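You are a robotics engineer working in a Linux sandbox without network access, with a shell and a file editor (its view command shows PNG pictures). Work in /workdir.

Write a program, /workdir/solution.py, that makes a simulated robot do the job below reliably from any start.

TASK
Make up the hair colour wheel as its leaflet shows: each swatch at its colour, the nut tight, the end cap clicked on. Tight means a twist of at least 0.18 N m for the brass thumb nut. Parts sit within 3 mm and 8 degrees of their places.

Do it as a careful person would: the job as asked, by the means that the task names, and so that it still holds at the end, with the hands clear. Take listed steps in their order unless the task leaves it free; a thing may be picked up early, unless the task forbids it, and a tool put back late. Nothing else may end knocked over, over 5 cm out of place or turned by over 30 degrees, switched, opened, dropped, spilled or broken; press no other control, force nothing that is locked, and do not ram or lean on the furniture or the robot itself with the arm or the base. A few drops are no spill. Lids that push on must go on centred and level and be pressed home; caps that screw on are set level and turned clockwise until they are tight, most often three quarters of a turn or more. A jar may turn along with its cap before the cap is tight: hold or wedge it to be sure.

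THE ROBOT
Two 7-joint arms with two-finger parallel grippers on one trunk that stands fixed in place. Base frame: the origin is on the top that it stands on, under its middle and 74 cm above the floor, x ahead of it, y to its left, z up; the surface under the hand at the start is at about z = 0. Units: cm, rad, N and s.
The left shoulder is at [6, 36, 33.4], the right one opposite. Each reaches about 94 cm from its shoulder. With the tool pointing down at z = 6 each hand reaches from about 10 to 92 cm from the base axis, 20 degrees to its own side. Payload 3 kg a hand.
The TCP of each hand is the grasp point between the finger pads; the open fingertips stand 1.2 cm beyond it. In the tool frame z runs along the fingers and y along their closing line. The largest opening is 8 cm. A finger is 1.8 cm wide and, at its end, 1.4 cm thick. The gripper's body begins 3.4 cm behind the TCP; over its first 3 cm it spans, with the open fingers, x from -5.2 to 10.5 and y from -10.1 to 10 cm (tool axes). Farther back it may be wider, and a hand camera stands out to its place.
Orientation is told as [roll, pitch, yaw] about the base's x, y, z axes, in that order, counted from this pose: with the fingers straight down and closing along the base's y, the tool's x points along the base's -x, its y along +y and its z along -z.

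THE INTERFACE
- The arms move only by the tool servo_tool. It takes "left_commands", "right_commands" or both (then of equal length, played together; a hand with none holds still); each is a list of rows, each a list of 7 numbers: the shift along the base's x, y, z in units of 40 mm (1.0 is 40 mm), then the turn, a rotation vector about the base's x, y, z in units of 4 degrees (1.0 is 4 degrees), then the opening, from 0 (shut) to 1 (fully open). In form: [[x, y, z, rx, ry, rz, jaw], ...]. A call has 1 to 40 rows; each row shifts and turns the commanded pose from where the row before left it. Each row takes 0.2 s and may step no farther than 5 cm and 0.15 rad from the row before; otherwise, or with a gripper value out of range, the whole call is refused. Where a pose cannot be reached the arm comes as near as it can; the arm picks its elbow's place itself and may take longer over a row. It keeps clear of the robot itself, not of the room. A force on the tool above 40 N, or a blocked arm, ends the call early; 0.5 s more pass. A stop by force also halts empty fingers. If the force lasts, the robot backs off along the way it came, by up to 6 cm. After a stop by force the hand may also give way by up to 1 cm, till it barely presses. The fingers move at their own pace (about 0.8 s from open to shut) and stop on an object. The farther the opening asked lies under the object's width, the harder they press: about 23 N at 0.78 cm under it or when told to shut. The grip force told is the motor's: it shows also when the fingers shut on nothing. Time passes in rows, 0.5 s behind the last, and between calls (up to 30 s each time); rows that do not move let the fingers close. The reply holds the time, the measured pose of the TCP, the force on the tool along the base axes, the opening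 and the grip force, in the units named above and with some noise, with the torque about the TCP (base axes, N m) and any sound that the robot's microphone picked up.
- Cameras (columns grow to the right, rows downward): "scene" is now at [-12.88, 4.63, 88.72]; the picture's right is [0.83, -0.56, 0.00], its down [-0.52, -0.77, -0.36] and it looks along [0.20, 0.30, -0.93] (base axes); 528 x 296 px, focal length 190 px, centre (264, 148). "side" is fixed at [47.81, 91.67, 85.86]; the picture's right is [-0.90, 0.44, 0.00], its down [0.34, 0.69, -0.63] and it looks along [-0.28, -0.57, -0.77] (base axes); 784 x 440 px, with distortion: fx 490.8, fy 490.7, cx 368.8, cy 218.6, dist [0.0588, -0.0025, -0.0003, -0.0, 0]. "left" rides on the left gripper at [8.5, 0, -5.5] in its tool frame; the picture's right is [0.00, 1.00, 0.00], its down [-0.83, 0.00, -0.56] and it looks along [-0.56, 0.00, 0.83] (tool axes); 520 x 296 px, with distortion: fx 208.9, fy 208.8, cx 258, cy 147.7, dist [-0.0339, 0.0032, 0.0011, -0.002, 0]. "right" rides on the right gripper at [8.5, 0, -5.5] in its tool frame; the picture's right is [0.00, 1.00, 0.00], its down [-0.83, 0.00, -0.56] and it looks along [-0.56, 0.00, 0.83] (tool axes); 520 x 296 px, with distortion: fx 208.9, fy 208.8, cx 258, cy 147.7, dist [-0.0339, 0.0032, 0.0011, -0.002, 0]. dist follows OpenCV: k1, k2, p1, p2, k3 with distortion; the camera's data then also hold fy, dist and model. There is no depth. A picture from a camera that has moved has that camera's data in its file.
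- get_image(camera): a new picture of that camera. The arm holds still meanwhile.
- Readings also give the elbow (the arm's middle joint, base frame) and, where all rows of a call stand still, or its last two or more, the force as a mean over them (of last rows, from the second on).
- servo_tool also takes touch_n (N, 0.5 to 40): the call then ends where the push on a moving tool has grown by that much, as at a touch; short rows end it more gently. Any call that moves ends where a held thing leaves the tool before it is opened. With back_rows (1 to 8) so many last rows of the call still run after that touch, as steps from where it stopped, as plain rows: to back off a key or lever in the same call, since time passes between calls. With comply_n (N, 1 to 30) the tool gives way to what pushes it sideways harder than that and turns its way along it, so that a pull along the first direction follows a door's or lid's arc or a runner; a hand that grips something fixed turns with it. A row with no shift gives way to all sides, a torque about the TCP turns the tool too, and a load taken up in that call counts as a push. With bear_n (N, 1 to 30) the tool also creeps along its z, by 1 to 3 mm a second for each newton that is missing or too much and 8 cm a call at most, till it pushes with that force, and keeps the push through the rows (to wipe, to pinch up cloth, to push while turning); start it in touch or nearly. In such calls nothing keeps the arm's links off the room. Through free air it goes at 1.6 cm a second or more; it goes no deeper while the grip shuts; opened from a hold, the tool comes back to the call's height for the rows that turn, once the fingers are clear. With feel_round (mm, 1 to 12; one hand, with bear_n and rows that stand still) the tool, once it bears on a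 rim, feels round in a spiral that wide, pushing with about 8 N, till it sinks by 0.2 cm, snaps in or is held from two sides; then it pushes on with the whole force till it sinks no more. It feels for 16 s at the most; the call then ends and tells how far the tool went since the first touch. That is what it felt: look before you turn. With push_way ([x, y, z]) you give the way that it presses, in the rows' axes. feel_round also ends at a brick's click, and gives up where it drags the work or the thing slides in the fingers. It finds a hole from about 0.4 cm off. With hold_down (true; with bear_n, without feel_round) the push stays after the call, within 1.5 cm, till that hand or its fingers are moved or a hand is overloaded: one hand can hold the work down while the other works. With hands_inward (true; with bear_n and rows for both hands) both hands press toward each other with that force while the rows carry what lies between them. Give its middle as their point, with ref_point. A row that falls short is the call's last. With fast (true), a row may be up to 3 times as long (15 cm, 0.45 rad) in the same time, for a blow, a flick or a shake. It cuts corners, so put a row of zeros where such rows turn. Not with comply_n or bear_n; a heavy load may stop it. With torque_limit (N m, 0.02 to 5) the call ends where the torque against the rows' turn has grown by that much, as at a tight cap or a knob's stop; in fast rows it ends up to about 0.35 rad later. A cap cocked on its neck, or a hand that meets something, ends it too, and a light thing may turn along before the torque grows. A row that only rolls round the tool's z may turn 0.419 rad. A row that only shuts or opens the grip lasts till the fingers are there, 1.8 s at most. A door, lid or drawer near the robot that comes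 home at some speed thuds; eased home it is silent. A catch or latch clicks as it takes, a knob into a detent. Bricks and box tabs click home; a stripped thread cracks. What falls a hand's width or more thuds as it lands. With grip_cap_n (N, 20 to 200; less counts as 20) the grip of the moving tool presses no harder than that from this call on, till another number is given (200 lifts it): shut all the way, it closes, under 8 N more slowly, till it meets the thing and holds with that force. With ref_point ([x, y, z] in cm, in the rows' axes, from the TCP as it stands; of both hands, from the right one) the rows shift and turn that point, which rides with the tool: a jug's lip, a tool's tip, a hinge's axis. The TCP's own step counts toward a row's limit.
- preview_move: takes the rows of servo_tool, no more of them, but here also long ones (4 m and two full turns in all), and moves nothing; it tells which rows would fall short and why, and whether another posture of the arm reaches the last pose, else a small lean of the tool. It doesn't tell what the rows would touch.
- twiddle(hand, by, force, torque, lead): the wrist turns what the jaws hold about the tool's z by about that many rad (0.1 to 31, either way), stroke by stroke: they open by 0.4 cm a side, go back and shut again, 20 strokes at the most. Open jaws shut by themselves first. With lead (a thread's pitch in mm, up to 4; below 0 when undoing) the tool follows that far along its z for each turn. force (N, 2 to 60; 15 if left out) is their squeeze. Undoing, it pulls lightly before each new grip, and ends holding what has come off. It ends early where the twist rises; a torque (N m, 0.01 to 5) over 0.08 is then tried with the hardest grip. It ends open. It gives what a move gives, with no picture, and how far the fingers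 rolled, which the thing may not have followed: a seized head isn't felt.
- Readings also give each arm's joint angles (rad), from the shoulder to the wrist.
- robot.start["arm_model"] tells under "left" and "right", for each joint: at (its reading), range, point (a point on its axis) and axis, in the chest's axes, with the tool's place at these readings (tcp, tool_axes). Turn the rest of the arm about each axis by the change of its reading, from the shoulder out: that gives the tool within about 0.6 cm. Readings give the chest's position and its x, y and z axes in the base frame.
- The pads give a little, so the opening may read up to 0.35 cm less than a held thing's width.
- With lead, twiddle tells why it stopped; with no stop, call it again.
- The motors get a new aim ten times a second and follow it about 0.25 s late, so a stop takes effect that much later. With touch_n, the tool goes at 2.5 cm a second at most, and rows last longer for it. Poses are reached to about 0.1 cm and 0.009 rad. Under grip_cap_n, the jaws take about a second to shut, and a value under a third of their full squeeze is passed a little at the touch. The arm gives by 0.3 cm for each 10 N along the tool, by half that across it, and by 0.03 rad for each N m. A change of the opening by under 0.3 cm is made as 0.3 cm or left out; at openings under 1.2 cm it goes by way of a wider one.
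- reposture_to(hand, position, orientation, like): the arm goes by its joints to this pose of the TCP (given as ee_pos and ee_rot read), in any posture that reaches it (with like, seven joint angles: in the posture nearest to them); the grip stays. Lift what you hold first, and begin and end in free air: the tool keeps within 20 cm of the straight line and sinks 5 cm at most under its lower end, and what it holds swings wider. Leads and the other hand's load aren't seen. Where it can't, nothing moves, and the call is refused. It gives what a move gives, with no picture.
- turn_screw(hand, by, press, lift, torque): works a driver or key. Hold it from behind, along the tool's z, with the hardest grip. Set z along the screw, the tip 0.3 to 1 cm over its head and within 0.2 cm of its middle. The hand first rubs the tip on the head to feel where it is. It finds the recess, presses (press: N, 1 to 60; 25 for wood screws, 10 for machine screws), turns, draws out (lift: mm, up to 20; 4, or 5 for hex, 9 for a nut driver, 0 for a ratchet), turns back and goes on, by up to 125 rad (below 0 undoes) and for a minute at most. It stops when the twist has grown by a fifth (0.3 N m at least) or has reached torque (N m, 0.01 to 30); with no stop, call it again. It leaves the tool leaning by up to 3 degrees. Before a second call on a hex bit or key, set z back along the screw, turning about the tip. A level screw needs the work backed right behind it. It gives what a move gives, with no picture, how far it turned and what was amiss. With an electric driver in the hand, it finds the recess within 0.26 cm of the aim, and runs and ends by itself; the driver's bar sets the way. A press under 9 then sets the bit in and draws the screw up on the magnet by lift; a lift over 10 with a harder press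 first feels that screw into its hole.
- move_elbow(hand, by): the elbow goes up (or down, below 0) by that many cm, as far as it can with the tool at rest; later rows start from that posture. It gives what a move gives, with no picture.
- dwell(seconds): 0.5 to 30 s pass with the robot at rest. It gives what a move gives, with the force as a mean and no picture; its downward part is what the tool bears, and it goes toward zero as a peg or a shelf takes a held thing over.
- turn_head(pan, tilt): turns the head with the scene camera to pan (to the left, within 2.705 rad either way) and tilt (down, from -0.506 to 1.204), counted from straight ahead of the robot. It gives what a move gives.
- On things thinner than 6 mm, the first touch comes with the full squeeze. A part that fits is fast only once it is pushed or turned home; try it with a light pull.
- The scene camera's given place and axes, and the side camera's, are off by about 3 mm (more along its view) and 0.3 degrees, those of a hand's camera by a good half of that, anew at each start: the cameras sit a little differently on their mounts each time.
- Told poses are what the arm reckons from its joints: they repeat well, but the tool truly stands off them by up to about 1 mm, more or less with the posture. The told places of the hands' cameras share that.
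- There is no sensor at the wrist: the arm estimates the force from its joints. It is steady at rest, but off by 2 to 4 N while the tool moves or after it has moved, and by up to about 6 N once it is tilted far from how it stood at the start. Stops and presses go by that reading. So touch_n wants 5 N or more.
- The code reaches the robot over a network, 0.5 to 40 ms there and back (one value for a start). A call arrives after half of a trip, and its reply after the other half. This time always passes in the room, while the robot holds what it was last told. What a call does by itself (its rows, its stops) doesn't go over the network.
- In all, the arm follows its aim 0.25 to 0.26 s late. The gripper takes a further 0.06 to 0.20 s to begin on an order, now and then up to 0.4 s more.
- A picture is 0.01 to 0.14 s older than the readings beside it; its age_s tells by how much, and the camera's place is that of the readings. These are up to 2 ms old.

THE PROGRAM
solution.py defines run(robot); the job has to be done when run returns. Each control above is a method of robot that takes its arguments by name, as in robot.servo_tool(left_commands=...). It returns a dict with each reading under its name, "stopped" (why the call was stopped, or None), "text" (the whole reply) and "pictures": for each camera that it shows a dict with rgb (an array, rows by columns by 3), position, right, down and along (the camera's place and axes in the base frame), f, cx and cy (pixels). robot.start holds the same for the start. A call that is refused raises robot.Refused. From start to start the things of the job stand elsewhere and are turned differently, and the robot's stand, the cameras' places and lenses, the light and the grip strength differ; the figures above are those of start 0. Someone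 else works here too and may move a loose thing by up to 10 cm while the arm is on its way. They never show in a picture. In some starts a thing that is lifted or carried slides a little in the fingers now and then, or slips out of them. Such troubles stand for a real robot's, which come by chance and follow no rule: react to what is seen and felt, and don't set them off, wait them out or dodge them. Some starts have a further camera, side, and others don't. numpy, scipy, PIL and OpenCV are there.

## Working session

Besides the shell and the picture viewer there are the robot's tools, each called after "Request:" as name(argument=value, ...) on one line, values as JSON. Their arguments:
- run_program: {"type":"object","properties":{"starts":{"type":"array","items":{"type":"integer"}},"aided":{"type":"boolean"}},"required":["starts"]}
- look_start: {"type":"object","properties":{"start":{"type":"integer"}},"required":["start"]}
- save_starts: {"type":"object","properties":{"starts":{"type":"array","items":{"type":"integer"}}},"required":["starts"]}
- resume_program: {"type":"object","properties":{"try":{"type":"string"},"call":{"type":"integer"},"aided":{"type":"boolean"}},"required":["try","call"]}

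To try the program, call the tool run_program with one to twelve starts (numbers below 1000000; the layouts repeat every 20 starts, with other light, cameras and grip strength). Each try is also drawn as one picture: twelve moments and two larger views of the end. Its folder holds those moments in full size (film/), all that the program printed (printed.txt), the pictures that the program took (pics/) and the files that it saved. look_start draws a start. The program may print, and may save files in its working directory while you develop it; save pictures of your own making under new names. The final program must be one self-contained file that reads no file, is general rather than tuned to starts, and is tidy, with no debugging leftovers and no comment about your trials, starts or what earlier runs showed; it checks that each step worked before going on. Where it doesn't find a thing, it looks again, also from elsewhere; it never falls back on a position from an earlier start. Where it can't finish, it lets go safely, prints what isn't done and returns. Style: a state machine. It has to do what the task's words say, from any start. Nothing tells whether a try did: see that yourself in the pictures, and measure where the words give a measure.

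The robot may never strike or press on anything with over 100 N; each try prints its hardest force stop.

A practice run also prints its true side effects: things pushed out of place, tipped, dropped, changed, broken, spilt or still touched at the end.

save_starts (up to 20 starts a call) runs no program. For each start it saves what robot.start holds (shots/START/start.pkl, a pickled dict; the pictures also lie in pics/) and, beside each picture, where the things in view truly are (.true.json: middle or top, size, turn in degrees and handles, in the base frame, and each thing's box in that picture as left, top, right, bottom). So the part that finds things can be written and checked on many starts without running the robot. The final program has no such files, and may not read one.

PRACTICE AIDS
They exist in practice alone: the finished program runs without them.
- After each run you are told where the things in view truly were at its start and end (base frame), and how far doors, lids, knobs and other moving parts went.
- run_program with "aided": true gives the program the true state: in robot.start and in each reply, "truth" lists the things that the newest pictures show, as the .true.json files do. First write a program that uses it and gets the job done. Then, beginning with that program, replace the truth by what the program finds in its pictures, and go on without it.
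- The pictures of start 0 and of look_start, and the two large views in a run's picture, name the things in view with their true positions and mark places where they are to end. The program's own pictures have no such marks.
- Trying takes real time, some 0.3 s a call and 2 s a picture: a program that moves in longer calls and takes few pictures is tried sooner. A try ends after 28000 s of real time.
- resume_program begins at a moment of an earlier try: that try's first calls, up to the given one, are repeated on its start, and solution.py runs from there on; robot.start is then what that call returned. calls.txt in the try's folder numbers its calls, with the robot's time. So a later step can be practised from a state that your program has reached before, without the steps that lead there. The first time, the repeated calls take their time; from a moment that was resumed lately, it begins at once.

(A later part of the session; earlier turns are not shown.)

```bash
cd /workdir && cat src/20_kit.py src/30_plan.py
```

```text
# --------------------------------------------------------------------------------------
# The kit (cm)
# --------------------------------------------------------------------------------------

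COLOURS = ("black", "brown", "red", "orange", "gold", "white", "grey", "blue", "green", "purple")
POCKET_STEP = -2 * np.pi / len(COLOURS)     # the pockets follow each other clockwise
WHEEL_RADIUS, PLATE_TOP, POST_TOP, POCKET_RADIUS = 12.8, 1.6, 7.2, 5.54


class Pose(NamedTuple):
    """Where a thing stands: the middle of its foot (a swatch: of its head's) and its heading."""
    place: np.ndarray
    yaw: float = 0.0

    def carry(self, points):
        return self.place + np.asarray(points, float) @ rot_z(self.yaw).T

    @property
    def on_wheel(self):
        return self.place[2] > 1

    def is_near(self, pose):
        return np.linalg.norm(self.place - pose.place) < 1.5 and abs(wrap(self.yaw - pose.yaw)) < 0.25


class Part(NamedTuple):
    name: str
    width: float        # where the fingers take it
    height: float
    radius: float       # of its footprint
    grip_foot: float    # how far the fingertips stay above its foot
    seat: float         # the height of its foot once it is fitted

    @property
    def is_swatch(self):
        return self.name in COLOURS

    def footprint(self, pose):
        """Upright cylinders (x, y, top, radius) that cover it."""
        cylinders = np.array([(-0.5, 0, 1.6, 0.8), (0.5, 0, 1.6, 0.8), (1.8, 0, 1.3, 0.8),
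                              (3.2, 0, 1.1, 1.1), (4.5, 0, 0.7, 1.3)]
                             if self.is_swatch else [(0, 0, self.height, self.radius)])
        return np.column_stack([pose.carry(cylinders[:, :3]), cylinders[:, 3]])

    def home(self, wheel):
        if not self.is_swatch:
            return Pose(wheel.place + self.seat * UP)
        yaw = wheel.yaw + POCKET_STEP * COLOURS.index(self.name)
        return Pose(wheel.place + POCKET_RADIUS * heading(yaw) + self.seat * UP, yaw)


SLEEVE = Part("sleeve", 2.2, 1.6, 1.1, 0.5, 1.6)
SWATCHES = tuple(Part(colour, 1.5, 1.6, 1.3, 0.6, 1.6) for colour in COLOURS)
DISC = Part("disc", 3.4, 1.6, 5.0, 0.6, 3.2)
NUT = Part("nut", 2.75, 1.4, 1.4, 0.5, 4.8)
CAP = Part("cap", 1.7, 1.7, 0.85, 0.3, 6.3)
PARTS = (SLEEVE, *SWATCHES, DISC, NUT, CAP)     # in the leaflet's order


class Scene:
    """Where the wheel and the parts were last seen."""

    def __init__(self):
        self.wheel = None
        self.loose = {}
        self.fitted = []

    def clutter(self, without):
        """Upright cylinders that cover the wheel and all parts but one."""
        poses = {part: part.home(self.wheel) for part in self.fitted} | self.loose
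        wheel = [(*self.wheel.place[:2], PLATE_TOP, WHEEL_RADIUS), (*self.wheel.place[:2], POST_TOP, 0.4)]
        return np.vstack([wheel] + [part.footprint(pose) for part, pose in poses.items() if part != without])


# --------------------------------------------------------------------------------------
# Choosing grasps
# --------------------------------------------------------------------------------------

FINGER_REACH, FINGER_WIDTH, FINGER_THICKNESS, PALM = 1.2, 1.8, 1.4, 3.4
WHEEL_SHIFT = 3.3
ALL_YAWS = np.radians(np.arange(0, 360, 20))
# Headings and leans of the tool at which the hand clears the post as it sets a swatch in.
POCKET_HOLDS = np.radians([(180, 0), (180, -10), (180, -18), (0, 0), (0, 10), (0, 20), (0, 30),
                           (0, -10), (0, -18)])


def from_pedestal(place):
    """How far a place is from the nearer pedestal's axis, and in which direction."""
    x, y = place[0] - SHOULDER[0], place[1] - np.copysign(SHOULDER[1], place[1])
    return np.hypot(x, y), np.arctan2(y, x)


def post_path(wheel_place, axes):
    return [(wheel_place + height * UP, axes) for height in (POST_TOP + 1.6, POST_TOP - 1.0)]


class Grasp(NamedTuple):
    hand: str
    turn: float         # the tool's heading, counted from the held part's
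    lean: float = 0.0
    skew: float = 0.0   # by how much the closing fingers turn a swatch
    deep: bool = False  # too low on the part to fit it; good for moving it on the table
    drags: bool = False  # the shut fingers only press on its top

    def tool(self, part, pose):
        """The tool's place and axes when the held part stands at a pose."""
        foot = part.height if self.drags else 0.25 if self.deep and part != DISC else part.grip_foot
        height = foot + FINGER_REACH * np.cos(self.lean) + FINGER_WIDTH / 2 * abs(np.sin(self.lean))
        ahead = 0.4 if part.is_swatch and not self.deep else 0.0
        shy = (0.7 if self.drags else 0.9) * np.sin(self.lean) * heading(self.turn)
        return pose.carry([ahead, 0, height] + shy), tool_axes(pose.yaw + self.turn, self.lean)

    def table_path(self, part, pose, skewed=True):
        """Hover and hold for taking a part off the table or, not skewed, for setting it down."""
        place, axes = self.tool(part, Pose(pose.place, pose.yaw + self.skew * skewed))
        rise = 1.5 * UP - (1.5 if self.drags else 2.5) * axes[:, 2] if self.deep else -6.0 * axes[:, 2]
        return [(place + (6.0 * UP if pose.on_wheel else rise), axes), (place, axes)]

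    def wheel_path(self, part, pose):
        """Hover and hold for fitting a part."""
        place, axes = self.tool(part, pose)
        drop = max(POST_TOP + 0.3 - PALM - place[2], 0) if part == SLEEVE else 0.0
        return [(place + max(POST_TOP + 0.8 - part.seat, 2.5) * UP, axes), (place + drop * UP, axes)]

    def opening(self, part, pose):
        if self.drags:
            return 0.0
        span = FINGER_WIDTH / np.cos(self.lean)
        play = 0.65 if pose.on_wheel else 1.2
        return min(part.width / np.cos(self.skew) + span * abs(np.tan(self.skew)) + play, 8.0)


class Plan(NamedTuple):
    grasp: Grasp
    spin: float = 0.0       # the heading at which a round part goes on the post
    stage: Pose = None      # if given, the part is only moved to this spot, to be taken anew


class Planner:
    """Finds a grasp that fits a part, or else one that brings it to a better spot."""

    def __init__(self, room, scene):
        self.room, self.scene = room, scene
        self.failed = []

    def cost(self, hand, path):
        """How cramped and strained the arm is along a path; infinite if it cannot follow it."""
        if any(hand == bad_hand and np.linalg.norm(path[-1][0] - place) < 1
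               and np.linalg.norm(path[-1][1] - axes) < 0.2 for bad_hand, place, axes in self.failed):
            return np.inf
        q, slack = self.room.stances(hand, path, PARKED)
        return strain(q, slack).min() if len(q) else np.inf

    def hand_room(self, part, pose, grasp):
        """The least gap between the open hand and the other things on the table."""
        place, axes = grasp.table_path(part, pose)[-1]
        inner = grasp.opening(part, pose) / 2
        fingers = [(x, side * y, z) for x in (-FINGER_WIDTH / 2, FINGER_WIDTH / 2) for side in (-1, 1)
                   for y in (inner, inner + FINGER_THICKNESS) for z in (-1.0, 0.0, FINGER_REACH)]
        points = place + np.vstack([fingers, HULL]) @ axes.T
        if (cdist(points[:len(fingers)], FIXED[:, :3]) - FIXED[:, 3]).min() < 0.3:
            return -np.inf
        clutter = self.scene.clutter(part)
        beside = cdist(points[:, :2], clutter[:, :2]) - clutter[:, 3]
        return np.maximum(beside, points[:, 2:] - clutter[:, 2]).min()

    def pick_cost(self, part, pose, grasp):
        crowding = max((0.0 if pose.on_wheel else 0.5) - self.hand_room(part, pose, grasp), 0)
        if crowding > 1.0:
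            return np.inf
        return (self.cost(grasp.hand, grasp.table_path(part, pose)) + 8 * crowding
                + 2 * abs(grasp.lean) + 3 * grasp.skew ** 2)

    def fittings(self, part, wheel):
        """The ways of holding a part in which it can be fitted: (cost, grasps, spin)."""
        home = part.home(wheel)
        found = []
        for hand in HANDS:
            if part.is_swatch:
                for turn, lean in POCKET_HOLDS:
                    grasp = Grasp(hand, turn, lean)
                    found.append((self.cost(hand, grasp.wheel_path(part, home)), [grasp], 0.0))
            else:
                cost, yaw = min((self.cost(hand, Grasp(hand, yaw).wheel_path(part, home)), yaw)
                                for yaw in ALL_YAWS)
                found.append((cost, [Grasp(hand, turn) for turn in ALL_YAWS], yaw))
        return sorted((entry for entry in found if np.isfinite(entry[0])), key=lambda entry: entry[0])

    def fitting_cost(self, part, wheel):
        return min((cost for cost, _, _ in self.fittings(part, wheel)), default=np.inf)

    def roomier_spot(self, origin):
        """A spot for the wheel, near its first one, at which the arms have more room; or None."""
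        wheel = self.scene.wheel
        _, outward = from_pedestal(origin)
        parts = np.vstack([part.footprint(pose) for part, pose in self.scene.loose.items()])
        best = (max(self.fitting_cost(part, wheel) for part in self.scene.loose) - 0.5, None)
        for way in np.radians([0, -25, 25, -50, 50]):
            spot = origin + WHEEL_SHIFT * heading(outward + way)
            room = min((np.linalg.norm(parts[:, :2] - spot[:2], axis=1) - parts[:, 3]).min(),
                       self.room.leaflet_gap(spot) / np.cos(LEAFLET_LEAN))
            if room > WHEEL_RADIUS + 0.5:
                cost = max(self.fitting_cost(part, Pose(spot, wheel.yaw)) for part in self.scene.loose)
                best = min(best, (cost, spot), key=lambda option: option[0])
        return best[1]

    def post_grip(self):
        """The hand and the tool's axes with which to take the wheel by its post."""
        place = self.scene.wheel.place
        options = [(self.cost(hand, post_path(place, tool_axes(yaw))), hand, yaw)
                   for hand in HANDS for yaw in ALL_YAWS]
        _, hand, yaw = min(options)
        return hand, tool_axes(yaw)

    def direct(self, part, pose, fittings, busy_hand):
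        options = [(cost + self.pick_cost(part, pose, grasp) + 0.7 * (grasp.hand != busy_hand),
                    Plan(grasp, yaw - grasp.turn))
                   for cost, grasps, yaw in fittings for grasp in grasps]
        return min(options, key=lambda option: option[0])

    def fetching_grasps(self, part, pose):
        leans = np.radians([0, 15, 25, 35, 45, 51, -15, -23, -30])
        if part.is_swatch:
            grasps = [Grasp(hand, turn, lean, skew, True) for hand in HANDS for turn in (0, np.pi)
                      for lean in leans for skew in np.radians([0, -20, 20, -38, 38])]
        else:
            grasps = [Grasp(hand, turn, lean, 0.0, True)
                      for hand in HANDS for turn in ALL_YAWS for lean in leans]
        options = [(self.pick_cost(part, pose, grasp), grasp) for grasp in grasps]
        return sorted(option for option in options if np.isfinite(option[0]))

    def free_spots(self, part, near):
        """Spots on the table with room for a part at any heading and for the fingers round it."""
        wheel = self.scene.wheel.place
        spots = np.array([(x, y, 0.0) for x in np.arange(20, 62, 3.0)
                          for y in wheel[1] + np.arange(-48, 49, 3.0)])
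        clutter = self.scene.clutter(part)
        room = (cdist(spots[:, :2], clutter[:, :2]) - clutter[:, 3]).min(1)
        room = np.minimum(room, self.room.leaflet_gap(spots) - 2)
        pedestals = from_pedestal(spots.T)[0]
        cost = np.linalg.norm(spots - near, axis=1) + 3 * np.maximum(30 - pedestals, 0)
        usable = room > (6.0 if part.is_swatch or part == DISC else 4.5)
        return spots[usable][np.argsort(cost[usable])]

    def staging(self, part, grasp, fittings, near):
        """A spot at which a held part can be set down and then be taken for fitting."""
        best = (np.inf, None)
        for tried, spot in enumerate(self.free_spots(part, near)[:90:3]):
            round_cost = None if part.is_swatch else self.direct(part, Pose(spot), fittings, grasp.hand)[0]
            for yaw in ALL_YAWS[::2]:
                pose = Pose(spot, yaw)
                cost = self.cost(grasp.hand, grasp.table_path(part, pose, skewed=False))
                if cost < best[0]:
                    cost += round_cost or self.direct(part, pose, fittings[:3], grasp.hand)[0]
                    best = min(best, (cost, pose), key=lambda option: option[0])
            if best[0] < fittings[0][0] + 3 + 0.5 * tried:
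                break
        return best[1]

    def dragging(self, part, pose):
        """A short drag that brings a part out from under the pedestal next to it: (cost, plan)."""
        _, outward = from_pedestal(pose.place)
        grasps = [Grasp(hand, outward + np.radians(turn) - pose.yaw, lean, 0.0, True, True) for hand in HANDS
                  for turn in range(-40, 41, 10) for lean in np.radians([40, 46, 52, 57])]
        stages = [Pose(pose.place + length * heading(outward + np.radians(way)), pose.yaw + np.radians(turn))
                  for length in (2.5, 4.0, 5.5) for way in range(-60, 61, 20) for turn in (-25, 0, 25)]
        clutter = self.scene.clutter(part)
        options = [(np.inf, None)]
        for cost, grasp in sorted((self.pick_cost(part, pose, grasp), grasp) for grasp in grasps)[:4]:
            for stage in stages if np.isfinite(cost) else ():
                halfway = Pose((pose.place + stage.place) / 2, (pose.yaw + stage.yaw) / 2)
                body = np.vstack([part.footprint(halfway), part.footprint(stage)])
                room = min((cdist(body[:, :2], clutter[:, :2]) - clutter[:, 3] - body[:, 3:]).min() - 0.5,
                           self.hand_room(part, halfway, grasp), self.hand_room(part, stage, grasp))
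                radius, direction = from_pedestal(stage.place)
                gain = radius - 13 + 2 * abs(np.cos(stage.yaw - direction))
                if room > -1:
                    reach = self.cost(grasp.hand, [grasp.tool(part, pose), grasp.tool(part, stage)])
                    options.append((cost + reach + 8 * max(0.3 - room, 0) - gain, Plan(grasp, stage=stage)))
        return min(options, key=lambda option: option[0])

    def plan(self, part, busy_hand):
        pose = self.scene.loose[part]
        fittings = self.fittings(part, self.scene.wheel)
        if not fittings:
            raise Setback("neither arm reaches its place on the wheel")
        may_drag = part.is_swatch and from_pedestal(pose.place)[0] < 15
        cost, plan = self.direct(part, pose, fittings, busy_hand)
        if cost < fittings[0][0] + 5:
            return plan
        for fetch_cost, grasp in self.fetching_grasps(part, pose)[:3]:
            if cost < fittings[0][0] + fetch_cost + 2.5 or fetch_cost > 7 and may_drag:
                break
            stage = self.staging(part, grasp, fittings, (pose.place + self.scene.wheel.place) / 2)
            if stage is not None:
                return Plan(grasp, stage=stage)
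        if not np.isfinite(cost):
            cost, plan = self.dragging(part, pose)
        if not np.isfinite(cost):
            raise Setback("neither arm reaches it")
        return plan
```

```bash
cd /workdir && cat src/60_job.py dev/aided.py dev/log.py dev/show.sh dev/mk.sh dev/cam.py dev/tile.py
```

```text
# --------------------------------------------------------------------------------------
# The job, as a state machine: each state is a method that returns the next state
# --------------------------------------------------------------------------------------

# Places of a hand's camera from which the table is looked over; the later ones only if need be.
VIEWS = [(27, 70, 40), (34, 37, 41), (28, 3, 40), (34, -31, 41), (27, -60, 40)]
MORE_VIEWS = [(x, y, 32) for x in (14, 38) for y in (14, -14, 58, -58, 80)] + [(36, 36, 32), (36, -36, 32)]
VIEW_LEAN = np.radians(28)
SAFE_HEIGHT = 36.0
TOUCH = 7.0                         # N
THREAD_PITCH, NUT_TORQUE = 1.25, 0.3    # mm, N m
SETBACKS_PER_PART = 8


class Job:
    def __init__(self, robot):
        self.room, self.scene = Room(), Scene()
        self.arms = Arms(robot, self.room)
        self.eyes = Eyes(self.arms, self.room, self.scene)
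        self.planner = Planner(self.room, self.scene)
        self.hand = "left"
        self.part = self.plan = None
        self.offset = None          # of the held part from where the grasp was meant, in tool axes
        self.origin = None          # of the wheel, as long as it has not been slid
        self.setbacks = 0

    def run(self):
        state = self.start
        while state is not None:
            try:
                state = state()
            except Setback as setback:
                print(f"{self.part.name if self.part else 'start'}: {setback}")
                self.setbacks += 1
                state = self.recover if self.setbacks <= SETBACKS_PER_PART else None
        self.finish()

    # ---- helpers ----

    def take_turn(self, hand):
        self.arms.park(other(hand))
        self.hand = hand

    def look_from(self, camera_place):
        """Brings a hand's camera to look down from a place; tells whether one could get there."""
        options = []
        for hand in HANDS:
            for yaw in np.radians([90, -90, 180, 0]):
                axes = tool_axes(yaw, VIEW_LEAN)
                path = [(camera_place - axes @ CAMERA_MOUNT, axes)] * 2
                cost = self.planner.cost(hand, path) + 1.0 * (hand != self.hand) + 2 * abs(np.cos(yaw))
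                options.append((cost, hand, path))
        cost, hand, path = min(options, key=lambda option: option[0])
        if np.isfinite(cost):
            self.take_turn(hand)
            self.arms.go(hand, path)
        return np.isfinite(cost)

    def check_hold(self):
        if not -0.5 < self.arms.gap(self.hand) - self.part.width < 0.25:
            raise Setback(f"it is not in the fingers, which stand {self.arms.gap(self.hand)} cm apart")

    def check_reach(self, place, axes):
        if not self.arms.can_slide(self.hand, place, axes):
            self.planner.failed.append((self.hand, place, axes))
            raise Setback("the arm cannot get there in this posture")

    def aim(self, path):
        """A path of the tool, corrected for how the part sits in the fingers."""
        return [(place + axes @ self.offset, axes) for place, axes in path]

    def seat_path(self):
        home = self.part.home(self.scene.wheel)
        pose = home if self.part.is_swatch else Pose(home.place, self.plan.spin)
        return self.aim(self.plan.grasp.wheel_path(self.part, pose))

    def lower(self, place, axes, stride=0.2):
        """Lowers the tool to a place or till it touches; tells how far it stayed above."""
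        self.arms.slide(self.hand, place, axes, stride, touch_n=TOUCH)
        return self.arms.place(self.hand)[2] - place[2]

    def let_go(self, retreat, play=0.9):
        self.arms.set_jaw(self.hand, self.arms.gap(self.hand) + play)
        self.offset = None
        self.arms.slide(self.hand, *retreat)

    # ---- states ----

    def start(self):
        for hand in HANDS:
            rise = SAFE_HEIGHT - self.arms.place(hand)[2]
            if rise > 0:
                self.arms.slide(hand, self.arms.place(hand) + rise * UP)
        return self.survey

    def survey(self):
        for view in VIEWS:
            if self.look_from(np.array(view, float)):
                self.eyes.glance(self.hand)
        self.eyes.take_stock()
        self.origin = self.scene.wheel.place
        return self.choose

    def choose(self):
        if len(self.scene.fitted) == len(PARTS):
            return None
        self.part = PARTS[len(self.scene.fitted)]
        if self.part not in self.scene.loose:
            return self.search
        if self.origin is not None and self.planner.fitting_cost(self.part, self.scene.wheel) > 6:
            return self.make_room
        self.plan = self.planner.plan(self.part, self.hand)
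        return self.approach

    def make_room(self):
        """Slides the wheel by its post a little way off the pedestal that cramps the hands."""
        spot = self.planner.roomier_spot(self.origin)
        if spot is not None:
            hand, axes = self.planner.post_grip()
            self.take_turn(hand)
            self.arms.set_jaw(hand, 3.0)
            self.arms.go(hand, post_path(self.scene.wheel.place, axes))
            self.eyes.locate_wheel(hand)
            if self.lower(*post_path(self.scene.wheel.place, axes)[1], 0.4) > 0.35:
                raise Setback("the fingers met something beside the post")
            self.arms.set_jaw(hand, 0.0)
            hover, hold = post_path(spot, axes)
            self.arms.slide(hand, *hold, stride=0.3)
            self.let_go(hover, 2.0)
            self.eyes.locate_wheel(hand)
        self.origin = None
        return self.choose

    def search(self):
        near = self.arms.place(self.hand)
        for view in [(*near[:2], 30)] + VIEWS + MORE_VIEWS:
            if self.look_from(np.array(view, float)):
                self.eyes.glance(self.hand)
                self.eyes.take_stock()
                if self.part in self.scene.loose:
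                    return self.choose
        raise Setback("it is nowhere to be seen")

    def approach(self):
        grasp, planned = self.plan.grasp, self.scene.loose[self.part]
        self.take_turn(grasp.hand)
        self.arms.set_jaw(self.hand, grasp.opening(self.part, planned))
        self.arms.go(self.hand, grasp.table_path(self.part, planned))
        seen = self.eyes.locate(self.hand, self.part)
        if seen is None:
            raise Setback("it is not where it was")
        if not seen.is_near(planned):
            raise Setback("it has moved")
        return self.drag if grasp.drags else self.grasp

    def drag(self):
        grasp, stage = self.plan.grasp, self.plan.stage
        place, axes = grasp.tool(self.part, self.scene.loose[self.part])
        self.check_reach(place, axes)
        self.lower(place + 0.5 * UP, axes, 0.4)
        self.lower(place - 0.3 * UP, axes, 0.1)
        hover, end = grasp.table_path(self.part, stage)
        self.arms.slide(self.hand, *end, stride=0.25, bear_n=6, push_way=(-UP).tolist())
        self.arms.slide(self.hand, *hover)
        self.scene.loose[self.part] = stage
        self.eyes.locate(self.hand, self.part)
        self.setbacks += 1
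        return self.choose

    def grasp(self):
        hover, (place, axes) = self.plan.grasp.table_path(self.part, self.scene.loose[self.part])
        self.check_reach(place, axes)
        way = (hover[0] - place) / (hover[0][2] - place[2])
        if self.lower(place + 1.6 * way, axes, 0.5) > 0.35 or self.lower(place, axes, 0.25) > 0.35:
            raise Setback("the fingers met something on their way down")
        self.arms.set_jaw(self.hand, 0.0)
        self.check_hold()
        self.offset = self.arms.axes(self.hand).T @ (self.arms.place(self.hand) - place) * [1, 0, 1]
        del self.scene.loose[self.part]
        self.eyes.note(self.hand, "held")
        self.arms.slide(self.hand, *hover)
        self.check_hold()
        return self.carry if self.plan.stage is None else self.set_down

    def set_down(self):
        hover, (place, axes) = self.aim(self.plan.grasp.table_path(self.part, self.plan.stage, skewed=False))
        self.arms.go(self.hand, [hover, (place, axes)])
        self.check_hold()
        self.check_reach(place, axes)
        self.lower(place, axes, 0.4)
        self.let_go(hover)
        self.scene.loose[self.part] = self.plan.stage
        return self.choose

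    def carry(self):
        planned = self.scene.wheel
        self.arms.go(self.hand, self.seat_path())
        self.check_hold()
        self.eyes.locate_wheel(self.hand)
        if not self.scene.wheel.is_near(planned):
            return self.carry
        self.check_reach(*self.seat_path()[-1])
        return self.insert if self.part.is_swatch else self.put_on_post

    def insert(self):
        """Lands the head on the pocket's low outer wall, then slides it inward till it drops in."""
        hover, (place, axes) = self.seat_path()
        outward, aside = rot_z(self.part.home(self.scene.wheel).yaw).T[:2]
        for shift in (0.0, 0.25, -0.25):
            start = place + 0.25 * outward + shift * aside
            self.lower(start + 1.0 * UP, axes, 0.5)
            height = landing = self.lower(start, axes, 0.1)
            blocked = False
            if landing > 0.23:
                blocked = not self.arms.slide(self.hand, start - 0.42 * outward + landing * UP, axes, 0.07, touch_n=5)
                here = self.arms.place(self.hand)
                height = self.lower(np.append(here[:2], place[2]), axes, 0.1)
            self.check_hold()
            if shift or height > 0.23: print("!! insert", self.part.name, shift, round(landing, 2), round(height, 2), blocked)
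            if height < 0.23 or landing - height > 0.15 or blocked:
                self.let_go(hover, 0.65)
                return self.check
            self.arms.slide(self.hand, self.arms.place(self.hand) + 0.4 * UP)
        self.arms.slide(self.hand, *hover)
        raise Setback("it does not go into its pocket")

    def put_on_post(self):
        hover, (place, axes) = self.seat_path()
        self.lower(hover[0] - 0.4 * UP, axes)
        if self.lower(place, axes) > hover[0][2] - place[2] - 1.2:
            self.check_hold()
            self.arms.feel(self.hand, bear_n=8, feel_round=3)
            self.lower(np.append(self.arms.place(self.hand)[:2], place[2]), axes)
        if self.part == NUT:
            return self.tighten
        if self.part == CAP:
            return self.press
        self.let_go(hover)
        return self.check

    def tighten(self):
        hover = self.seat_path()[0][0]
        for _ in range(6):
            reply = self.arms.call("twiddle", hand=self.hand, by=31.0, force=15, torque=NUT_TORQUE, lead=THREAD_PITCH)
            self.arms.jaw[self.hand] = self.arms.gap(self.hand)
            if "twist" in reply["text"] or "nothing" in reply["text"]:
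                break
        self.offset = None
        self.arms.slide(self.hand, hover)
        return self.check

    def press(self):
        self.arms.feel(self.hand, bear_n=15)
        self.let_go(self.seat_path()[0])
        return self.check

    def check(self):
        if not self.eyes.is_seated(self.hand, self.part):
            raise Setback("it does not sit in its place")
        self.scene.fitted.append(self.part)
        self.setbacks = 0
        return self.choose

    def recover(self):
        if self.offset is not None and self.arms.gap(self.hand) > 0.5:
            stage = self.planner.staging(self.part, self.plan.grasp, self.planner.fittings(self.part, self.scene.wheel), self.scene.wheel.place)
            self.plan = self.plan._replace(stage=stage)
            return self.set_down
        self.offset = None
        if self.arms.jaw[self.hand] < 1:
            self.arms.set_jaw(self.hand, self.part.width + 1)
            self.scene.loose.pop(self.part, None)
        if self.arms.place(self.hand)[2] < 6:
            self.arms.slide(self.hand, self.arms.place(self.hand) + 1.5 * UP - 2.5 * self.arms.axes(self.hand)[:, 2])
        return self.choose

    def finish(self):
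        for hand in HANDS:
            try:
                self.arms.park(hand)
            except Setback as setback:
                print(setback)
        missing = [part.name for part in PARTS if part not in self.scene.fitted]
        print(f"Not done: {', '.join(missing)}" if missing else "Done: the wheel is made up.")


def run(robot):
    Job(robot).run()
def tname(n): return {'sleeve':'spacer sleeve','disc':'clamp disc','nut':'brass thumb nut','cap':'pink end cap'}.get(n,n+' hair swatch')
def tpose(part,t):
    a=np.radians(t['yaw']+90);p=np.array([*t['centre'][:2],t['foot_top_z'][0]])
    return Pose(p-2.2*heading(a),a) if part.is_swatch else Pose(p)
class Eyes:
    def __init__(s,arms,room,scene):
        s.arms,s.room,s.scene=arms,room,scene;s.T={t['name']:t for t in arms.robot.start['truth']};s.new=set(s.T)
    def note(s,hand,tag):
        s.arms.robot.tag=tag;r=s.arms.robot.get_image(camera=hand);T={t['name']:t for t in r['truth']}
        for n,t in T.items():
            if n in s.T and np.linalg.norm(np.subtract(t['centre'],s.T[n]['centre']))>.25 and not (JOB.part and n==tname(JOB.part.name) and (tag.split()[0]!='hover' or JOB.staged==n)) and n not in [tname(p.name) for p in s.scene.fitted]: print('!! moved',tag,n,s.T[n]['centre'],t['centre'],t['yaw']-s.T[n]['yaw'],t['tilt'])
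        s.T.update(T);s.new|=set(T)
        if JOB.part and tname(JOB.part.name) in T: t=T[tname(JOB.part.name)];print('     TRUE',tag,t['centre'],t['yaw'],t['tilt'],t['foot_top_z'])
        return T
    def glance(s,hand): s.note(hand,'view')
    def wheel(s):
        W=s.T['colour wheel base'];s.scene.wheel=Pose(np.array([*W['centre'][:2],0]),np.radians(W['yaw']+90));s.room.post=s.scene.wheel.place
    def take_stock(s):
        s.wheel();L=s.T.get('wheel leaflet',{'centre':[52,47.5],'yaw':-92.6});a=np.radians(L['yaw']+90);s.room.leaflet=Pose(np.array([*L['centre'][:2],0])-9.65*heading(a),a)
        for p in PARTS:
            if p not in s.scene.fitted and tname(p.name) in s.new:
                t=s.T[tname(p.name)]
                if t['tilt']>20: print('!! tipped',t);raise SystemExit
                s.scene.loose[p]=tpose(p,t)
        s.new=set()
    def locate(s,hand,part):
        T=s.note(hand,'hover '+part.name);g=JOB.plan.grasp;JOB.staged=tname(part.name) if JOB.plan.stage is not None else None;print('     PLAN',g)
        if tname(part.name) not in T: s.scene.loose.pop(part);s.new=set();return None
        s.scene.loose[part]=tpose(part,T[tname(part.name)]);return s.scene.loose[part]
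    def locate_wheel(s,hand):
        T=s.note(hand,'wheel '+JOB.part.name);s.wheel();t=T.get(tname(JOB.part.name))
        if t and JOB.offset is not None:
            p=tpose(JOB.part,t).place-(JOB.part.home(s.scene.wheel).place+s.arms.place(hand)-JOB.seat_path()[1][0])
            if JOB.part!=SLEEVE and (abs(p).max()>.22 or t['tilt']>4): print('!! in-hand',JOB.part.name,(p@rot_z(JOB.part.home(s.scene.wheel).yaw)).round(2),t['tilt'])
    def is_seated(s,hand,part):
        T=s.note(hand,'check '+part.name);t=T.get(tname(part.name));s.new=set(T);s.wheel()
        if not t: print('!! not in view',part.name);return True
        h=part.home(s.scene.wheel);p=tpose(part,t);d=(p.place-h.place)@rot_z(h.yaw);da=np.degrees(wrap(p.yaw-h.yaw)) if part.is_swatch else 0
        print('     SEAT',part.name,d.round(2),round(da,1),t['tilt'])
        if abs(d).max()>.3 or t['tilt']>4:
            print('!! seat',part.name,d.round(2),round(da,1),t['tilt'])
            return part==CAP
        return True
def run(robot):
    global JOB
    JOB=Job(Spy(robot));JOB.staged=None;t0=time.time()
    try: JOB.run()
    except SystemExit: pass
    print('!! real',round(time.time()-t0),'sim',JOB.arms.reading['t'])

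import pickle, time, builtins
import threading, os, faulthandler
faulthandler.dump_traceback_later(2400, exit=True)
_LOG=open('log.txt','w',buffering=1)
def print(*a,**k):
    builtins.print(*a,**k,file=_LOG)
    if a and not str(a[0]).startswith(' '): builtins.print(*a,**k)
class Spy:
    """dev only: logs calls and saves pictures"""
    def __init__(s,r): s._r=r; s.start=r.start; s.Refused=r.Refused; s.n=0; s.last=r.start; s.tag=''
    def __getattr__(s,name):
        def f(**kw):
            s.n+=1
            try: r=getattr(s._r,name)(**kw)
            except s.Refused as e: print(f'  #{s.n} {name} REFUSED {e}',{k:np.round(v,2).tolist() for k,v in kw.items() if k in('position','orientation','like')}); raise
            h=kw.get('hand') or ('left' if 'left_commands' in kw else 'right')
            if name=='get_image':
                pickle.dump((r['pictures'][kw['camera']],{k:v for k,v in s.last.items() if k not in('pictures','arm_model')}|{'truth':r.get('truth'),'tag':s.tag,'hand':kw['camera']}),open(f'p{s.n:04d}.pkl','wb')); print(f'  #{s.n} pic {kw["camera"]} {s.tag}')
            elif name=='preview_move':
                if 'short' in r['text']: print(f'  #{s.n} preview',r['text'])
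            else:
                s.last=r
                ex=[l for l in r['text'].split('\n') if not l.startswith(('left_','right_','t:','chest','head','left joints','right joints','stops so far'))]
                o={k:(round(v,2) if isinstance(v,float) else v) for k,v in kw.items() if not k.endswith('commands') and k not in('hand','position','orientation','like')}
                dq=f" dq {np.abs(np.array(r[h+'_joint angles'])-kw['like']).max():.2f}" if 'like' in kw else ''
                print(f"  #{s.n} t{r['t']} {name[:5]} {h[0]} {o or ''} p{r[h+'_ee_pos']} r{r[h+'_ee_rot']} F{r[h+'_force']} T{r[h+'_ft_torque']} g{r[h+'_finger_gap']} q{np.round(r[h+'_joint angles'],1).tolist()}{dq} {' | '.join(ex)}".replace(', ',','))
            return r
        return f
#!/bin/bash
# show.sh rundir  : compact log
sed 's/ q\[[^]]*\]//; s/ T\[[^]]*\]//; s/; the commanded pose.*//; s/the force on the tool changed by as much as was asked/TOUCH/; s/ (left hand)//; s/ (right hand)//; s/stopped in row/row/; s/{.touch_n.: 7.0}/tn/' $1/log.txt | grep -v "moved .* \(hair\|spacer\|clamp\)"
#!/bin/bash
cd /workdir; (cat src/[0-9]*.py; cat dev/log.py; cat) > solution.py; cat src/[0-9]*.py > dev/sol.py
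import numpy as np,cv2,pickle
def load(f): return pickle.load(open(f,'rb'))
def proj(c,P):
    d=np.asarray(P,float)-c['position'];z=d@c['along'];x=d@c['right']/z;y=d@c['down']/z
    k1,k2,p1,p2,k3=c.get('dist',np.zeros(5));r=x*x+y*y;g=1+r*(k1+r*(k2+r*k3))
    u=(x*g+2*p1*x*y+p2*(r+2*x*x))*c['f']+c['cx'];v=(y*g+p1*(r+2*y*y)+2*p2*x*y)*c.get('fy',c['f'])+c['cy']
    bad=(z<=0)|(r>4)
    return np.stack([np.where(bad,-999,u),np.where(bad,-999,v)],-1)
def ortho(c,o,u,v,ur,vr,res,grid=1,label=True):
    a=np.arange(ur[0],ur[1],res);b=np.arange(vr[1],vr[0],-res)
    P=np.array(o,float)+a[None,:,None]*np.array(u,float)+b[:,None,None]*np.array(v,float)
    m=proj(c,P).astype(np.float32)
    im=cv2.remap(np.ascontiguousarray(c['rgb'][:,:,::-1]),m[...,0],m[...,1],cv2.INTER_CUBIC)
    if grid:
        for x in np.arange(np.ceil(ur[0]/grid)*grid,ur[1],grid):
            i=int(round((x-ur[0])/res))
            for y in np.arange(np.ceil(vr[0]/grid)*grid,vr[1],grid):
                j=int(round((vr[1]-y)/res)); cv2.drawMarker(im,(i,j),(0,255,0),cv2.MARKER_CROSS,4)
            cv2.putText(im,f'{x:g}',(i-4,len(b)-3),0,.35,(0,255,255))
        for y in np.arange(np.ceil(vr[0]/grid)*grid,vr[1],grid):
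            cv2.putText(im,f'{y:g}',(0,int((vr[1]-y)/res)+4),0,.35,(0,255,255))
    return im
def H(*i):
    h=max(x.shape[0] for x in i);return np.hstack([np.pad(x,((0,h-x.shape[0]),(0,0),(0,0))) for x in i])
def V(*i):
    w=max(x.shape[1] for x in i);return np.vstack([np.pad(x,((0,0),(0,w-x.shape[1]),(0,0))) for x in i])
import sys,pickle,cv2,numpy as np
# tile.py out scale cols flip files...
out,sc,cols,flip=sys.argv[1],float(sys.argv[2]),int(sys.argv[3]),int(sys.argv[4])
ims=[]
for f in sys.argv[5:]:
    im=pickle.load(open(f,'rb'))[0]['rgb'][:,:,::-1] if f.endswith('pkl') else cv2.imread(f)
    if flip: im=im[::-1,::-1]
    im=cv2.resize(im,None,fx=sc,fy=sc,interpolation=cv2.INTER_CUBIC if sc>=1 else cv2.INTER_AREA)
    if ims: im=cv2.resize(im,ims[0].shape[1::-1])
    cv2.putText(im,f.split('/')[-1],(4,14),0,.45,(0,255,255),1)
    ims.append(im)
while len(ims)%cols: ims.append(ims[0]*0)
cv2.imwrite(out,np.vstack([np.hstack(ims[i:i+cols]) for i in range(0,len(ims),cols)]))
```

```bash
cd /workdir && ls runs | tail -20; ls runs/030_start2 | head -20; dev/show.sh runs/030_start2 | grep -n "!!\|^[a-z]" | head -60
```

```text
016_start8
017_start8
018_start8
019_start8
020_start28
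021_start28
022_start8
023_start6
024_start6
025_start2
026_start8
027_start8
028_start6
028_start8
029_start4
029_start6
030_start18
030_start2
030_start4
030_start6
calls.txt
film
film.png
log.txt
p0006.pkl
p0009.pkl
p0012.pkl
p0015.pkl
p0020.pkl
p0025.pkl
p0031.pkl
p0036.pkl
p0041.pkl
p0049.pkl
p0055.pkl
p0059.pkl
p0064.pkl
p0068.pkl
p0076.pkl
p0080.pkl
33:!! moved wheel sleeve colour wheel base [25.8, 40.8, 3.6] [28.8, 41.4, 3.6] 1.0 0
144:!! moved hover orange colour wheel base [28.8, 41.4, 3.6] [28.2, 54.9, 3.6] 7.0 0
164:orange: it has moved
192:!! seat orange [0.34 0.03 0.  ] -1.0 5
193:orange: it does not sit in its place
213:!! in-hand orange [-0.08 -0.01 -0.04] 5
221:!! seat orange [ 0.24 -0.04  0.  ] 0.0 5
222:orange: it does not sit in its place
242:!! in-hand orange [ 0.06 -0.01 -0.12] 5
250:!! seat orange [0.24 0.   0.  ] -1.0 5
251:orange: it does not sit in its place
271:!! in-hand orange [ 0.04 -0.04 -0.  ] 5
279:!! seat orange [0.43 0.02 0.  ] 0.0 5
280:orange: it does not sit in its place
300:!! in-hand orange [ 0.01 -0.05 -0.06] 5
308:!! seat orange [ 0.34 -0.01  0.  ] 0.0 5
309:orange: it does not sit in its place
329:!! in-hand orange [ 0.07 -0.    0.02] 5
337:!! seat orange [ 0.46 -0.08  0.  ] 0.0 5
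338:orange: it does not sit in its place
358:!! in-hand orange [ 0.04  0.   -0.01] 5
366:!! seat orange [ 0.34 -0.01  0.  ] 0.0 5
367:orange: it does not sit in its place
387:!! in-hand orange [-0.01 -0.03 -0.03] 5
395:!! seat orange [ 0.24 -0.04  0.  ] 0.0 5
396:orange: it does not sit in its place
400:!! real 178 sim 421.6
```

```bash
cd /workdir && sed -n 125,225p runs/030_start2/log.txt | sed 's/ T\[[^]]*\]//; s/; the commanded pose.*//; s/the force on the tool changed by as much as was asked/TOUCH/; s/ (left hand)//; s/ (right hand)//; s/stopped in row/row/; s/{.touch_n.: 7.0}/tn/' | cut -c1-230
```

```text
     TRUE held [30.5, 12.9, 0.8] -102.0 1 [0.0, 1.6]
  #109 t171.6 servo l  p[29.86,13.08,7.82] r[0.0,-0.175,2.935] F[0.1,-1.4,-2.2] g1.41 q[-0.0,0.1,0.8,2.8,0.1,0.4,-2.7] 
  #110 t174.2 repos l  p[29.05,3.7,9.56] r[-0.078,-0.325,-1.463] F[-0.6,-0.9,-0.1] g1.41 q[0.2,0.2,0.9,2.7,1.2,0.1,-1.6] dq 0.02 
  #111 t177.7 repos l  p[30.28,35.48,9.9] r[0.005,-0.178,1.815] F[-0.3,-0.6,-0.8] g1.41 q[0.1,0.2,0.2,2.6,2.7,-0.4,-0.6] dq 0.01 
  #112 pic left wheel red
     TRUE wheel red [30.6, 33.9, 8.8] -166.0 1 [7.9, 9.6]
  #114 t180.4 servo l tn p[30.43,35.13,4.53] r[-0.005,-0.171,1.817] F[-0.7,-0.3,-0.5] g1.41 q[0.3,0.3,0.0,2.6,2.5,-0.3,-0.4] 
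  #115 t183.0 servo l tn p[30.33,35.23,3.89] r[-0.005,-0.171,1.817] F[0.1,-0.8,1.5] g1.41 q[0.3,0.4,0.0,2.6,2.5,-0.3,-0.4] row 11: TOUCH
  #116 t184.7 servo l {'touch_n': 5} p[30.27,35.52,3.87] r[0.0,-0.175,1.813] F[1.9,-1.7,0.0] g1.41 q[0.3,0.4,0.0,2.6,2.5,-0.3,-0.4] 
  #117 t186.0 servo l tn p[30.27,35.53,3.61] r[0.0,-0.176,1.813] F[0.7,-0.7,3.8] g1.41 q[0.3,0.4,0.0,2.6,2.5,-0.3,-0.4] 
  #118 t187.5 servo l  p[30.32,35.53,3.54] r[0.005,-0.174,1.812] F[0.1,-0.5,0.8] g2.14 q[0.3,0.4,0.0,2.6,2.5,-0.3,-0.4] 
  #119 t188.2 servo l  p[30.24,35.51,5.97] r[0.004,-0.174,1.812] F[0.5,-0.4,0.0] g2.04 q[0.2,0.3,0.1,2.7,2.6,-0.3,-0.4] row 2: the held thing left the tool
  #120 pic left check red
     TRUE check red [30.7, 34.0, 2.4] -166.0 1 [1.6, 3.2]
     SEAT red [-0.1   0.05  0.  ] 0.0 1
  #121 t190.0 servo l  p[30.25,35.52,5.96] r[0.005,-0.174,1.812] F[1.3,-1.2,0.0] g5.14 q[0.2,0.3,0.1,2.7,2.6,-0.3,-0.5] 
  #122 t191.9 repos l  p[17.74,73.27,14.51] r[-0.395,-0.122,2.615] F[1.5,-0.7,-0.4] g5.14 q[-0.4,0.0,-0.6,2.7,1.8,-0.1,-0.2] dq 0.06 
  #123 t194.7 repos l  p[-2.52,52.3,5.0] r[0.002,0.784,2.32] F[-0.1,1.0,-1.1] g5.14 q[-1.7,0.2,-0.4,2.8,0.3,0.9,-0.1] dq 0.04 
  #124 pic left hover orange
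!! moved hover orange colour wheel base [28.8, 41.4, 3.6] [28.2, 54.9, 3.6] 7.0 0
!! moved hover orange blue hair swatch [17.4, 65.6, 0.8] [16.9, 66.1, 0.8] 4.0 1
     TRUE hover orange [-3.0, 50.9, 0.8] 81.0 1 [0.0, 1.6]
     PLAN Grasp(hand='left', turn=0, lean=np.float64(0.7853981633974483), skew=np.float64(-0.6632251157578453), deep=True, drags=False)
  #126 t196.0 servo l tn p[-1.72,51.64,3.3] r[-0.004,0.789,2.32] F[-2.3,0.4,-1.8] g5.14 q[-1.7,0.3,-0.4,2.8,0.3,0.9,-0.1] 
  #127 t197.9 servo l tn p[-1.24,51.03,1.76] r[0.005,0.785,2.327] F[-0.8,-0.3,-1.1] g5.14 q[-1.7,0.3,-0.4,2.8,0.4,0.8,-0.1] 
  #128 t199.0 servo l  p[-1.24,51.01,1.76] r[0.009,0.783,2.328] F[-0.9,-0.2,-0.7] g1.43 q[-1.7,0.3,-0.4,2.8,0.4,0.8,-0.1] 
  #129 pic left held
     TRUE held [-2.5, 52.3, 0.8] 44.0 0 [0.0, 1.6]
  #130 t199.9 servo l  p[-2.54,52.36,4.99] r[-0.003,0.787,2.321] F[-2.7,0.2,-1.9] g1.43 q[-1.7,0.2,-0.4,2.8,0.3,0.9,-0.1] 
  #131 t201.3 repos l  p[3.06,80.56,13.82] r[-0.103,0.255,1.971] F[-1.0,-0.5,-0.1] g1.43 q[-1.3,0.2,-0.4,2.4,0.3,0.8,0.1] dq 0.03 
  #132 t203.5 repos l  p[29.37,64.75,5.03] r[-0.003,0.786,1.394] F[-1.1,-1.1,-0.4] g1.43 q[-1.0,0.5,0.0,2.3,0.3,1.2,0.2] dq 0.03 
  #134 t205.4 servo l tn p[29.25,63.9,3.38] r[-0.003,0.786,1.394] F[-1.3,-0.8,1.1] g1.43 q[-1.0,0.5,0.0,2.3,0.3,1.1,0.2] row 7: TOUCH
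  #135 t207.5 servo l  p[29.25,63.9,3.38] r[-0.003,0.786,1.394] F[-1.6,-0.8,0.1] g2.33 q[-1.0,0.5,0.0,2.3,0.3,1.1,0.2] 
  #136 t208.2 servo l  p[29.45,64.75,4.96] r[0.002,0.784,1.398] F[-0.7,-2.6,-1.6] g2.33 q[-1.0,0.5,0.0,2.3,0.3,1.2,0.2] 
  #137 t209.6 servo l  p[29.39,64.7,4.94] r[0.005,0.785,1.4] F[-0.2,-2.2,-1.3] g2.73 q[-1.0,0.5,0.0,2.3,0.3,1.2,0.2] 
  #138 t211.3 repos l  p[26.12,74.42,8.36] r[0.281,-0.054,1.557] F[0.2,-1.9,-1.5] g2.73 q[-0.7,0.2,-0.3,2.5,-0.4,0.5,0.9] dq 0.02 
  #139 t212.7 repos l  p[28.88,61.57,7.84] r[0.002,-0.18,1.4] F[-0.4,-1.0,-0.1] g2.73 q[-0.3,0.1,-0.7,2.9,-0.9,0.0,1.4] dq 0.03 
  #140 pic left hover orange
     TRUE hover orange [29.6, 65.8, 2.3] -9.0 3 [1.3, 3.3]
     PLAN Grasp(hand='left', turn=np.float64(0.0), lean=np.float64(-0.17453292519943295), skew=0.0, deep=False, drags=False)
orange: it has moved
  #141 t213.8 servo l  p[28.84,61.6,7.82] r[0.0,-0.178,1.4] F[-0.3,-0.9,0.1] g2.13 q[-0.4,0.1,-0.6,2.9,-0.9,0.0,1.3] 
  #142 t214.9 repos l  p[29.25,63.85,9.26] r[0.0,-0.174,1.414] F[-0.7,-1.0,-0.5] g2.13 q[-0.4,0.0,-0.6,2.9,-0.7,0.1,1.1] dq 0.08 
  #143 pic left hover orange
     TRUE hover orange [29.6, 65.8, 2.3] -9.0 3 [1.3, 3.3]
     PLAN Grasp(hand='left', turn=np.float64(0.0), lean=np.float64(-0.17453292519943295), skew=0.0, deep=False, drags=False)
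  #145 t217.2 servo l tn p[29.34,63.88,4.84] r[0.0,-0.174,1.414] F[1.0,-0.1,0.3] g2.13 q[-0.4,0.3,-0.6,2.8,-0.6,-0.1,1.1] 
  #146 t219.1 servo l tn p[29.28,63.86,3.21] r[0.0,-0.174,1.414] F[0.8,-0.4,0.7] g2.13 q[-0.4,0.4,-0.5,2.8,-0.6,-0.2,1.1] 
  #147 t220.0 servo l  p[29.28,63.86,3.2] r[0.0,-0.174,1.414] F[0.8,-0.5,0.6] g1.42 q[-0.4,0.4,-0.5,2.8,-0.6,-0.2,1.1] 
  #148 pic left held
     TRUE held [29.5, 65.8, 2.3] -9.0 3 [1.4, 3.3]
  #149 t221.3 servo l  p[29.17,63.86,9.31] r[0.0,-0.174,1.414] F[-1.4,-0.6,-1.1] g1.42 q[-0.3,0.0,-0.7,2.9,-0.6,0.1,1.1] 
  #150 reposture_to REFUSED it found no way there; nothing moved {'position': [36.22, 57.98, 12.6], 'orientation': [0.24, -0.27, -0.13], 'like': [-0.29, 0.05, -0.63, 2.73, -1.78, -0.14, 0.79]}
  #151 t222.8 repos l  p[34.61,61.74,11.45] r[0.089,-0.288,0.648] F[-0.2,1.1,-1.0] g1.42 q[-0.2,0.0,-0.7,2.8,-1.2,-0.0,0.9] dq 0.06 
  #152 t224.3 repos l  p[36.25,58.01,12.62] r[0.237,-0.267,-0.129] F[-0.6,1.2,-0.4] g1.42 q[-0.2,0.1,-0.7,2.7,-1.8,-0.1,0.8] dq 0.08 
  #153 t226.6 repos l  p[26.65,36.0,9.92] r[0.002,-0.175,-1.955] F[-0.9,-0.7,-1.2] g1.42 q[0.1,0.1,-0.4,2.8,-2.7,-0.4,0.4] dq 0.08 
  #154 pic left wheel orange
     TRUE wheel orange [25.9, 34.2, 9.1] 158.0 3 [8.1, 10.0]
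  #155 t228.1 repos l  p[26.72,49.38,9.9] r[-0.002,-0.174,-1.829] F[-1.0,-0.8,0.1] g1.42 q[-0.3,0.2,-0.4,2.6,-2.7,-0.5,0.2] dq 0.06 
  #156 pic left wheel orange
     TRUE wheel orange [26.2, 47.5, 9.0] 165.0 3 [8.0, 10.0]
  #158 t230.8 servo l tn p[26.62,49.01,4.51] r[-0.002,-0.175,-1.831] F[-1.1,-0.7,-0.9] g1.42 q[-0.5,0.4,-0.3,2.6,-2.6,-0.4,-0.0] 
  #159 t233.5 servo l tn p[26.6,49.08,3.63] r[0.0,-0.174,-1.84] F[-1.2,-2.1,2.9] g1.42 q[-0.5,0.4,-0.3,2.6,-2.6,-0.4,-0.1] 
  #160 t234.4 servo l  p[26.61,49.11,3.63] r[0.0,-0.173,-1.841] F[-3.0,-1.8,3.5] g2.12 q[-0.5,0.4,-0.3,2.6,-2.6,-0.4,-0.1] 
  #161 t235.7 servo l  p[26.59,49.27,9.77] r[0.007,-0.173,-1.828] F[-1.3,0.2,-0.2] g2.12 q[-0.3,0.2,-0.5,2.6,-2.7,-0.5,0.2] 
  #162 pic left check orange
     TRUE check orange [26.1, 47.1, 2.7] 164.0 5 [1.6, 3.8]
     SEAT orange [0.34 0.03 0.  ] -1.0 5
!! seat orange [0.34 0.03 0.  ] -1.0 5
orange: it does not sit in its place
  #163 t238.3 repos l  p[36.97,66.88,18.74] r[0.501,-0.145,0.015] F[0.1,-1.1,-0.7] g2.12 q[-0.4,-0.1,-0.5,2.7,-1.3,0.3,0.4] dq 0.08 
  #164 t240.8 repos l  p[26.58,54.18,21.11] r[0.0,0.489,1.573] F[-2.1,0.0,-1.0] g2.12 q[-0.3,-0.5,-0.6,2.8,0.0,1.1,0.7] dq 0.02 
  #165 pic left view
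     TRUE view [26.1, 47.1, 2.7] 164.0 5 [1.6, 3.8]
  #166 t241.8 servo l  p[26.58,54.21,21.1] r[0.0,0.487,1.571] F[-2.4,-0.1,-0.8] g2.12 q[-0.3,-0.5,-0.6,2.8,0.0,1.1,0.7] 
  #167 t244.4 repos l  p[36.54,57.75,17.5] r[-0.566,0.101,1.707] F[-1.7,1.8,-2.4] g2.12 q[-0.1,-0.3,-0.5,2.9,1.4,0.2,-0.2] dq 0.02 
  #168 t246.7 repos l  p[26.54,48.64,9.55] r[-0.002,-0.18,1.293] F[-0.6,-0.7,-0.5] g2.12 q[-0.1,0.0,-0.1,2.8,2.4,-0.2,-1.3] dq 0.07 
  #169 pic left hover orange
     TRUE hover orange [26.1, 47.1, 2.7] 164.0 5 [1.6, 3.8]
     PLAN Grasp(hand='left', turn=np.float64(3.141592653589793), lean=np.float64(-0.17453292519943295), skew=0.0, deep=False, drags=False)
  #171 t249.0 servo l tn p[26.56,48.67,5.1] r[0.0,-0.169,1.288] F[-2.1,-0.7,-0.4] g2.12 q[0.5,0.3,-0.6,2.8,2.3,-0.0,-1.1] 
  #172 t250.9 servo l tn p[26.54,48.67,3.6] r[0.007,-0.176,1.295] F[-0.4,0.7,-2.1] g2.12 q[0.5,0.4,-0.6,2.8,2.3,0.0,-1.1] 
  #173 t251.8 servo l  p[26.54,48.67,3.59] r[0.007,-0.176,1.295] F[-0.4,0.7,-2.1] g1.42 q[0.5,0.4,-0.6,2.8,2.3,0.0,-1.1] 
  #174 pic left held
     TRUE held [26.1, 47.1, 2.7] 164.0 5 [1.6, 3.8]
  #175 t253.1 servo l  p[26.6,48.66,9.6] r[-0.003,-0.176,1.286] F[-1.0,0.0,-0.9] g1.42 q[-0.2,0.0,-0.0,2.8,2.4,-0.2,-1.3] 
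  #176 t253.9 repos l  p[26.61,49.0,10.03] r[-0.003,-0.176,1.311] F[-0.5,-0.2,-0.7] g1.42 q[-0.2,0.0,-0.0,2.8,2.5,-0.3,-1.4] dq 0.01 
  #177 pic left wheel orange
     TRUE wheel orange [26.2, 47.5, 9.1] 165.0 5 [8.0, 10.2]
!! in-hand orange [-0.08 -0.01 -0.04] 5
  #179 t256.6 servo l tn p[26.52,48.87,4.6] r[0.004,-0.171,1.309] F[0.3,-0.9,-0.3] g1.42 q[0.5,0.3,-0.6,2.8,2.3,-0.0,-1.0] 
  #180 t259.4 servo l tn p[26.56,48.63,3.6] r[-0.004,-0.176,1.311] F[-0.3,-0.2,-0.2] g1.42 q[0.6,0.4,-0.6,2.8,2.3,0.1,-1.1] 
  #181 t260.3 servo l  p[26.54,48.68,3.6] r[-0.004,-0.176,1.311] F[-0.7,0.7,-0.5] g2.12 q[0.6,0.4,-0.6,2.8,2.3,0.1,-1.1] 
  #182 t261.9 servo l  p[26.66,49.05,10.05] r[0.003,-0.176,1.307] F[-0.5,0.2,-0.9] g2.12 q[-0.3,0.0,0.1,2.8,2.5,-0.3,-1.4] 
  #183 pic left check orange
     TRUE check orange [26.1, 47.2, 2.7] 165.0 5 [1.6, 3.8]
     SEAT orange [ 0.24 -0.04  0.  ] 0.0 5
!! seat orange [ 0.24 -0.04  0.  ] 0.0 5
orange: it does not sit in its place
  #184 t264.2 repos l  p[38.29,52.89,18.22] r[-0.44,-0.26,1.0] F[-1.2,1.1,-2.3] g2.12 q[-0.4,-0.3,0.1,2.9,1.3,0.2,-0.7] dq 0.04 
  #185 t266.6 repos l  p[26.64,54.02,21.19] r[0.0,0.49,1.571] F[-1.1,-0.6,-1.0] g2.12 q[-0.8,-0.4,-0.1,2.8,0.3,1.2,0.5] dq 0.01 
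```

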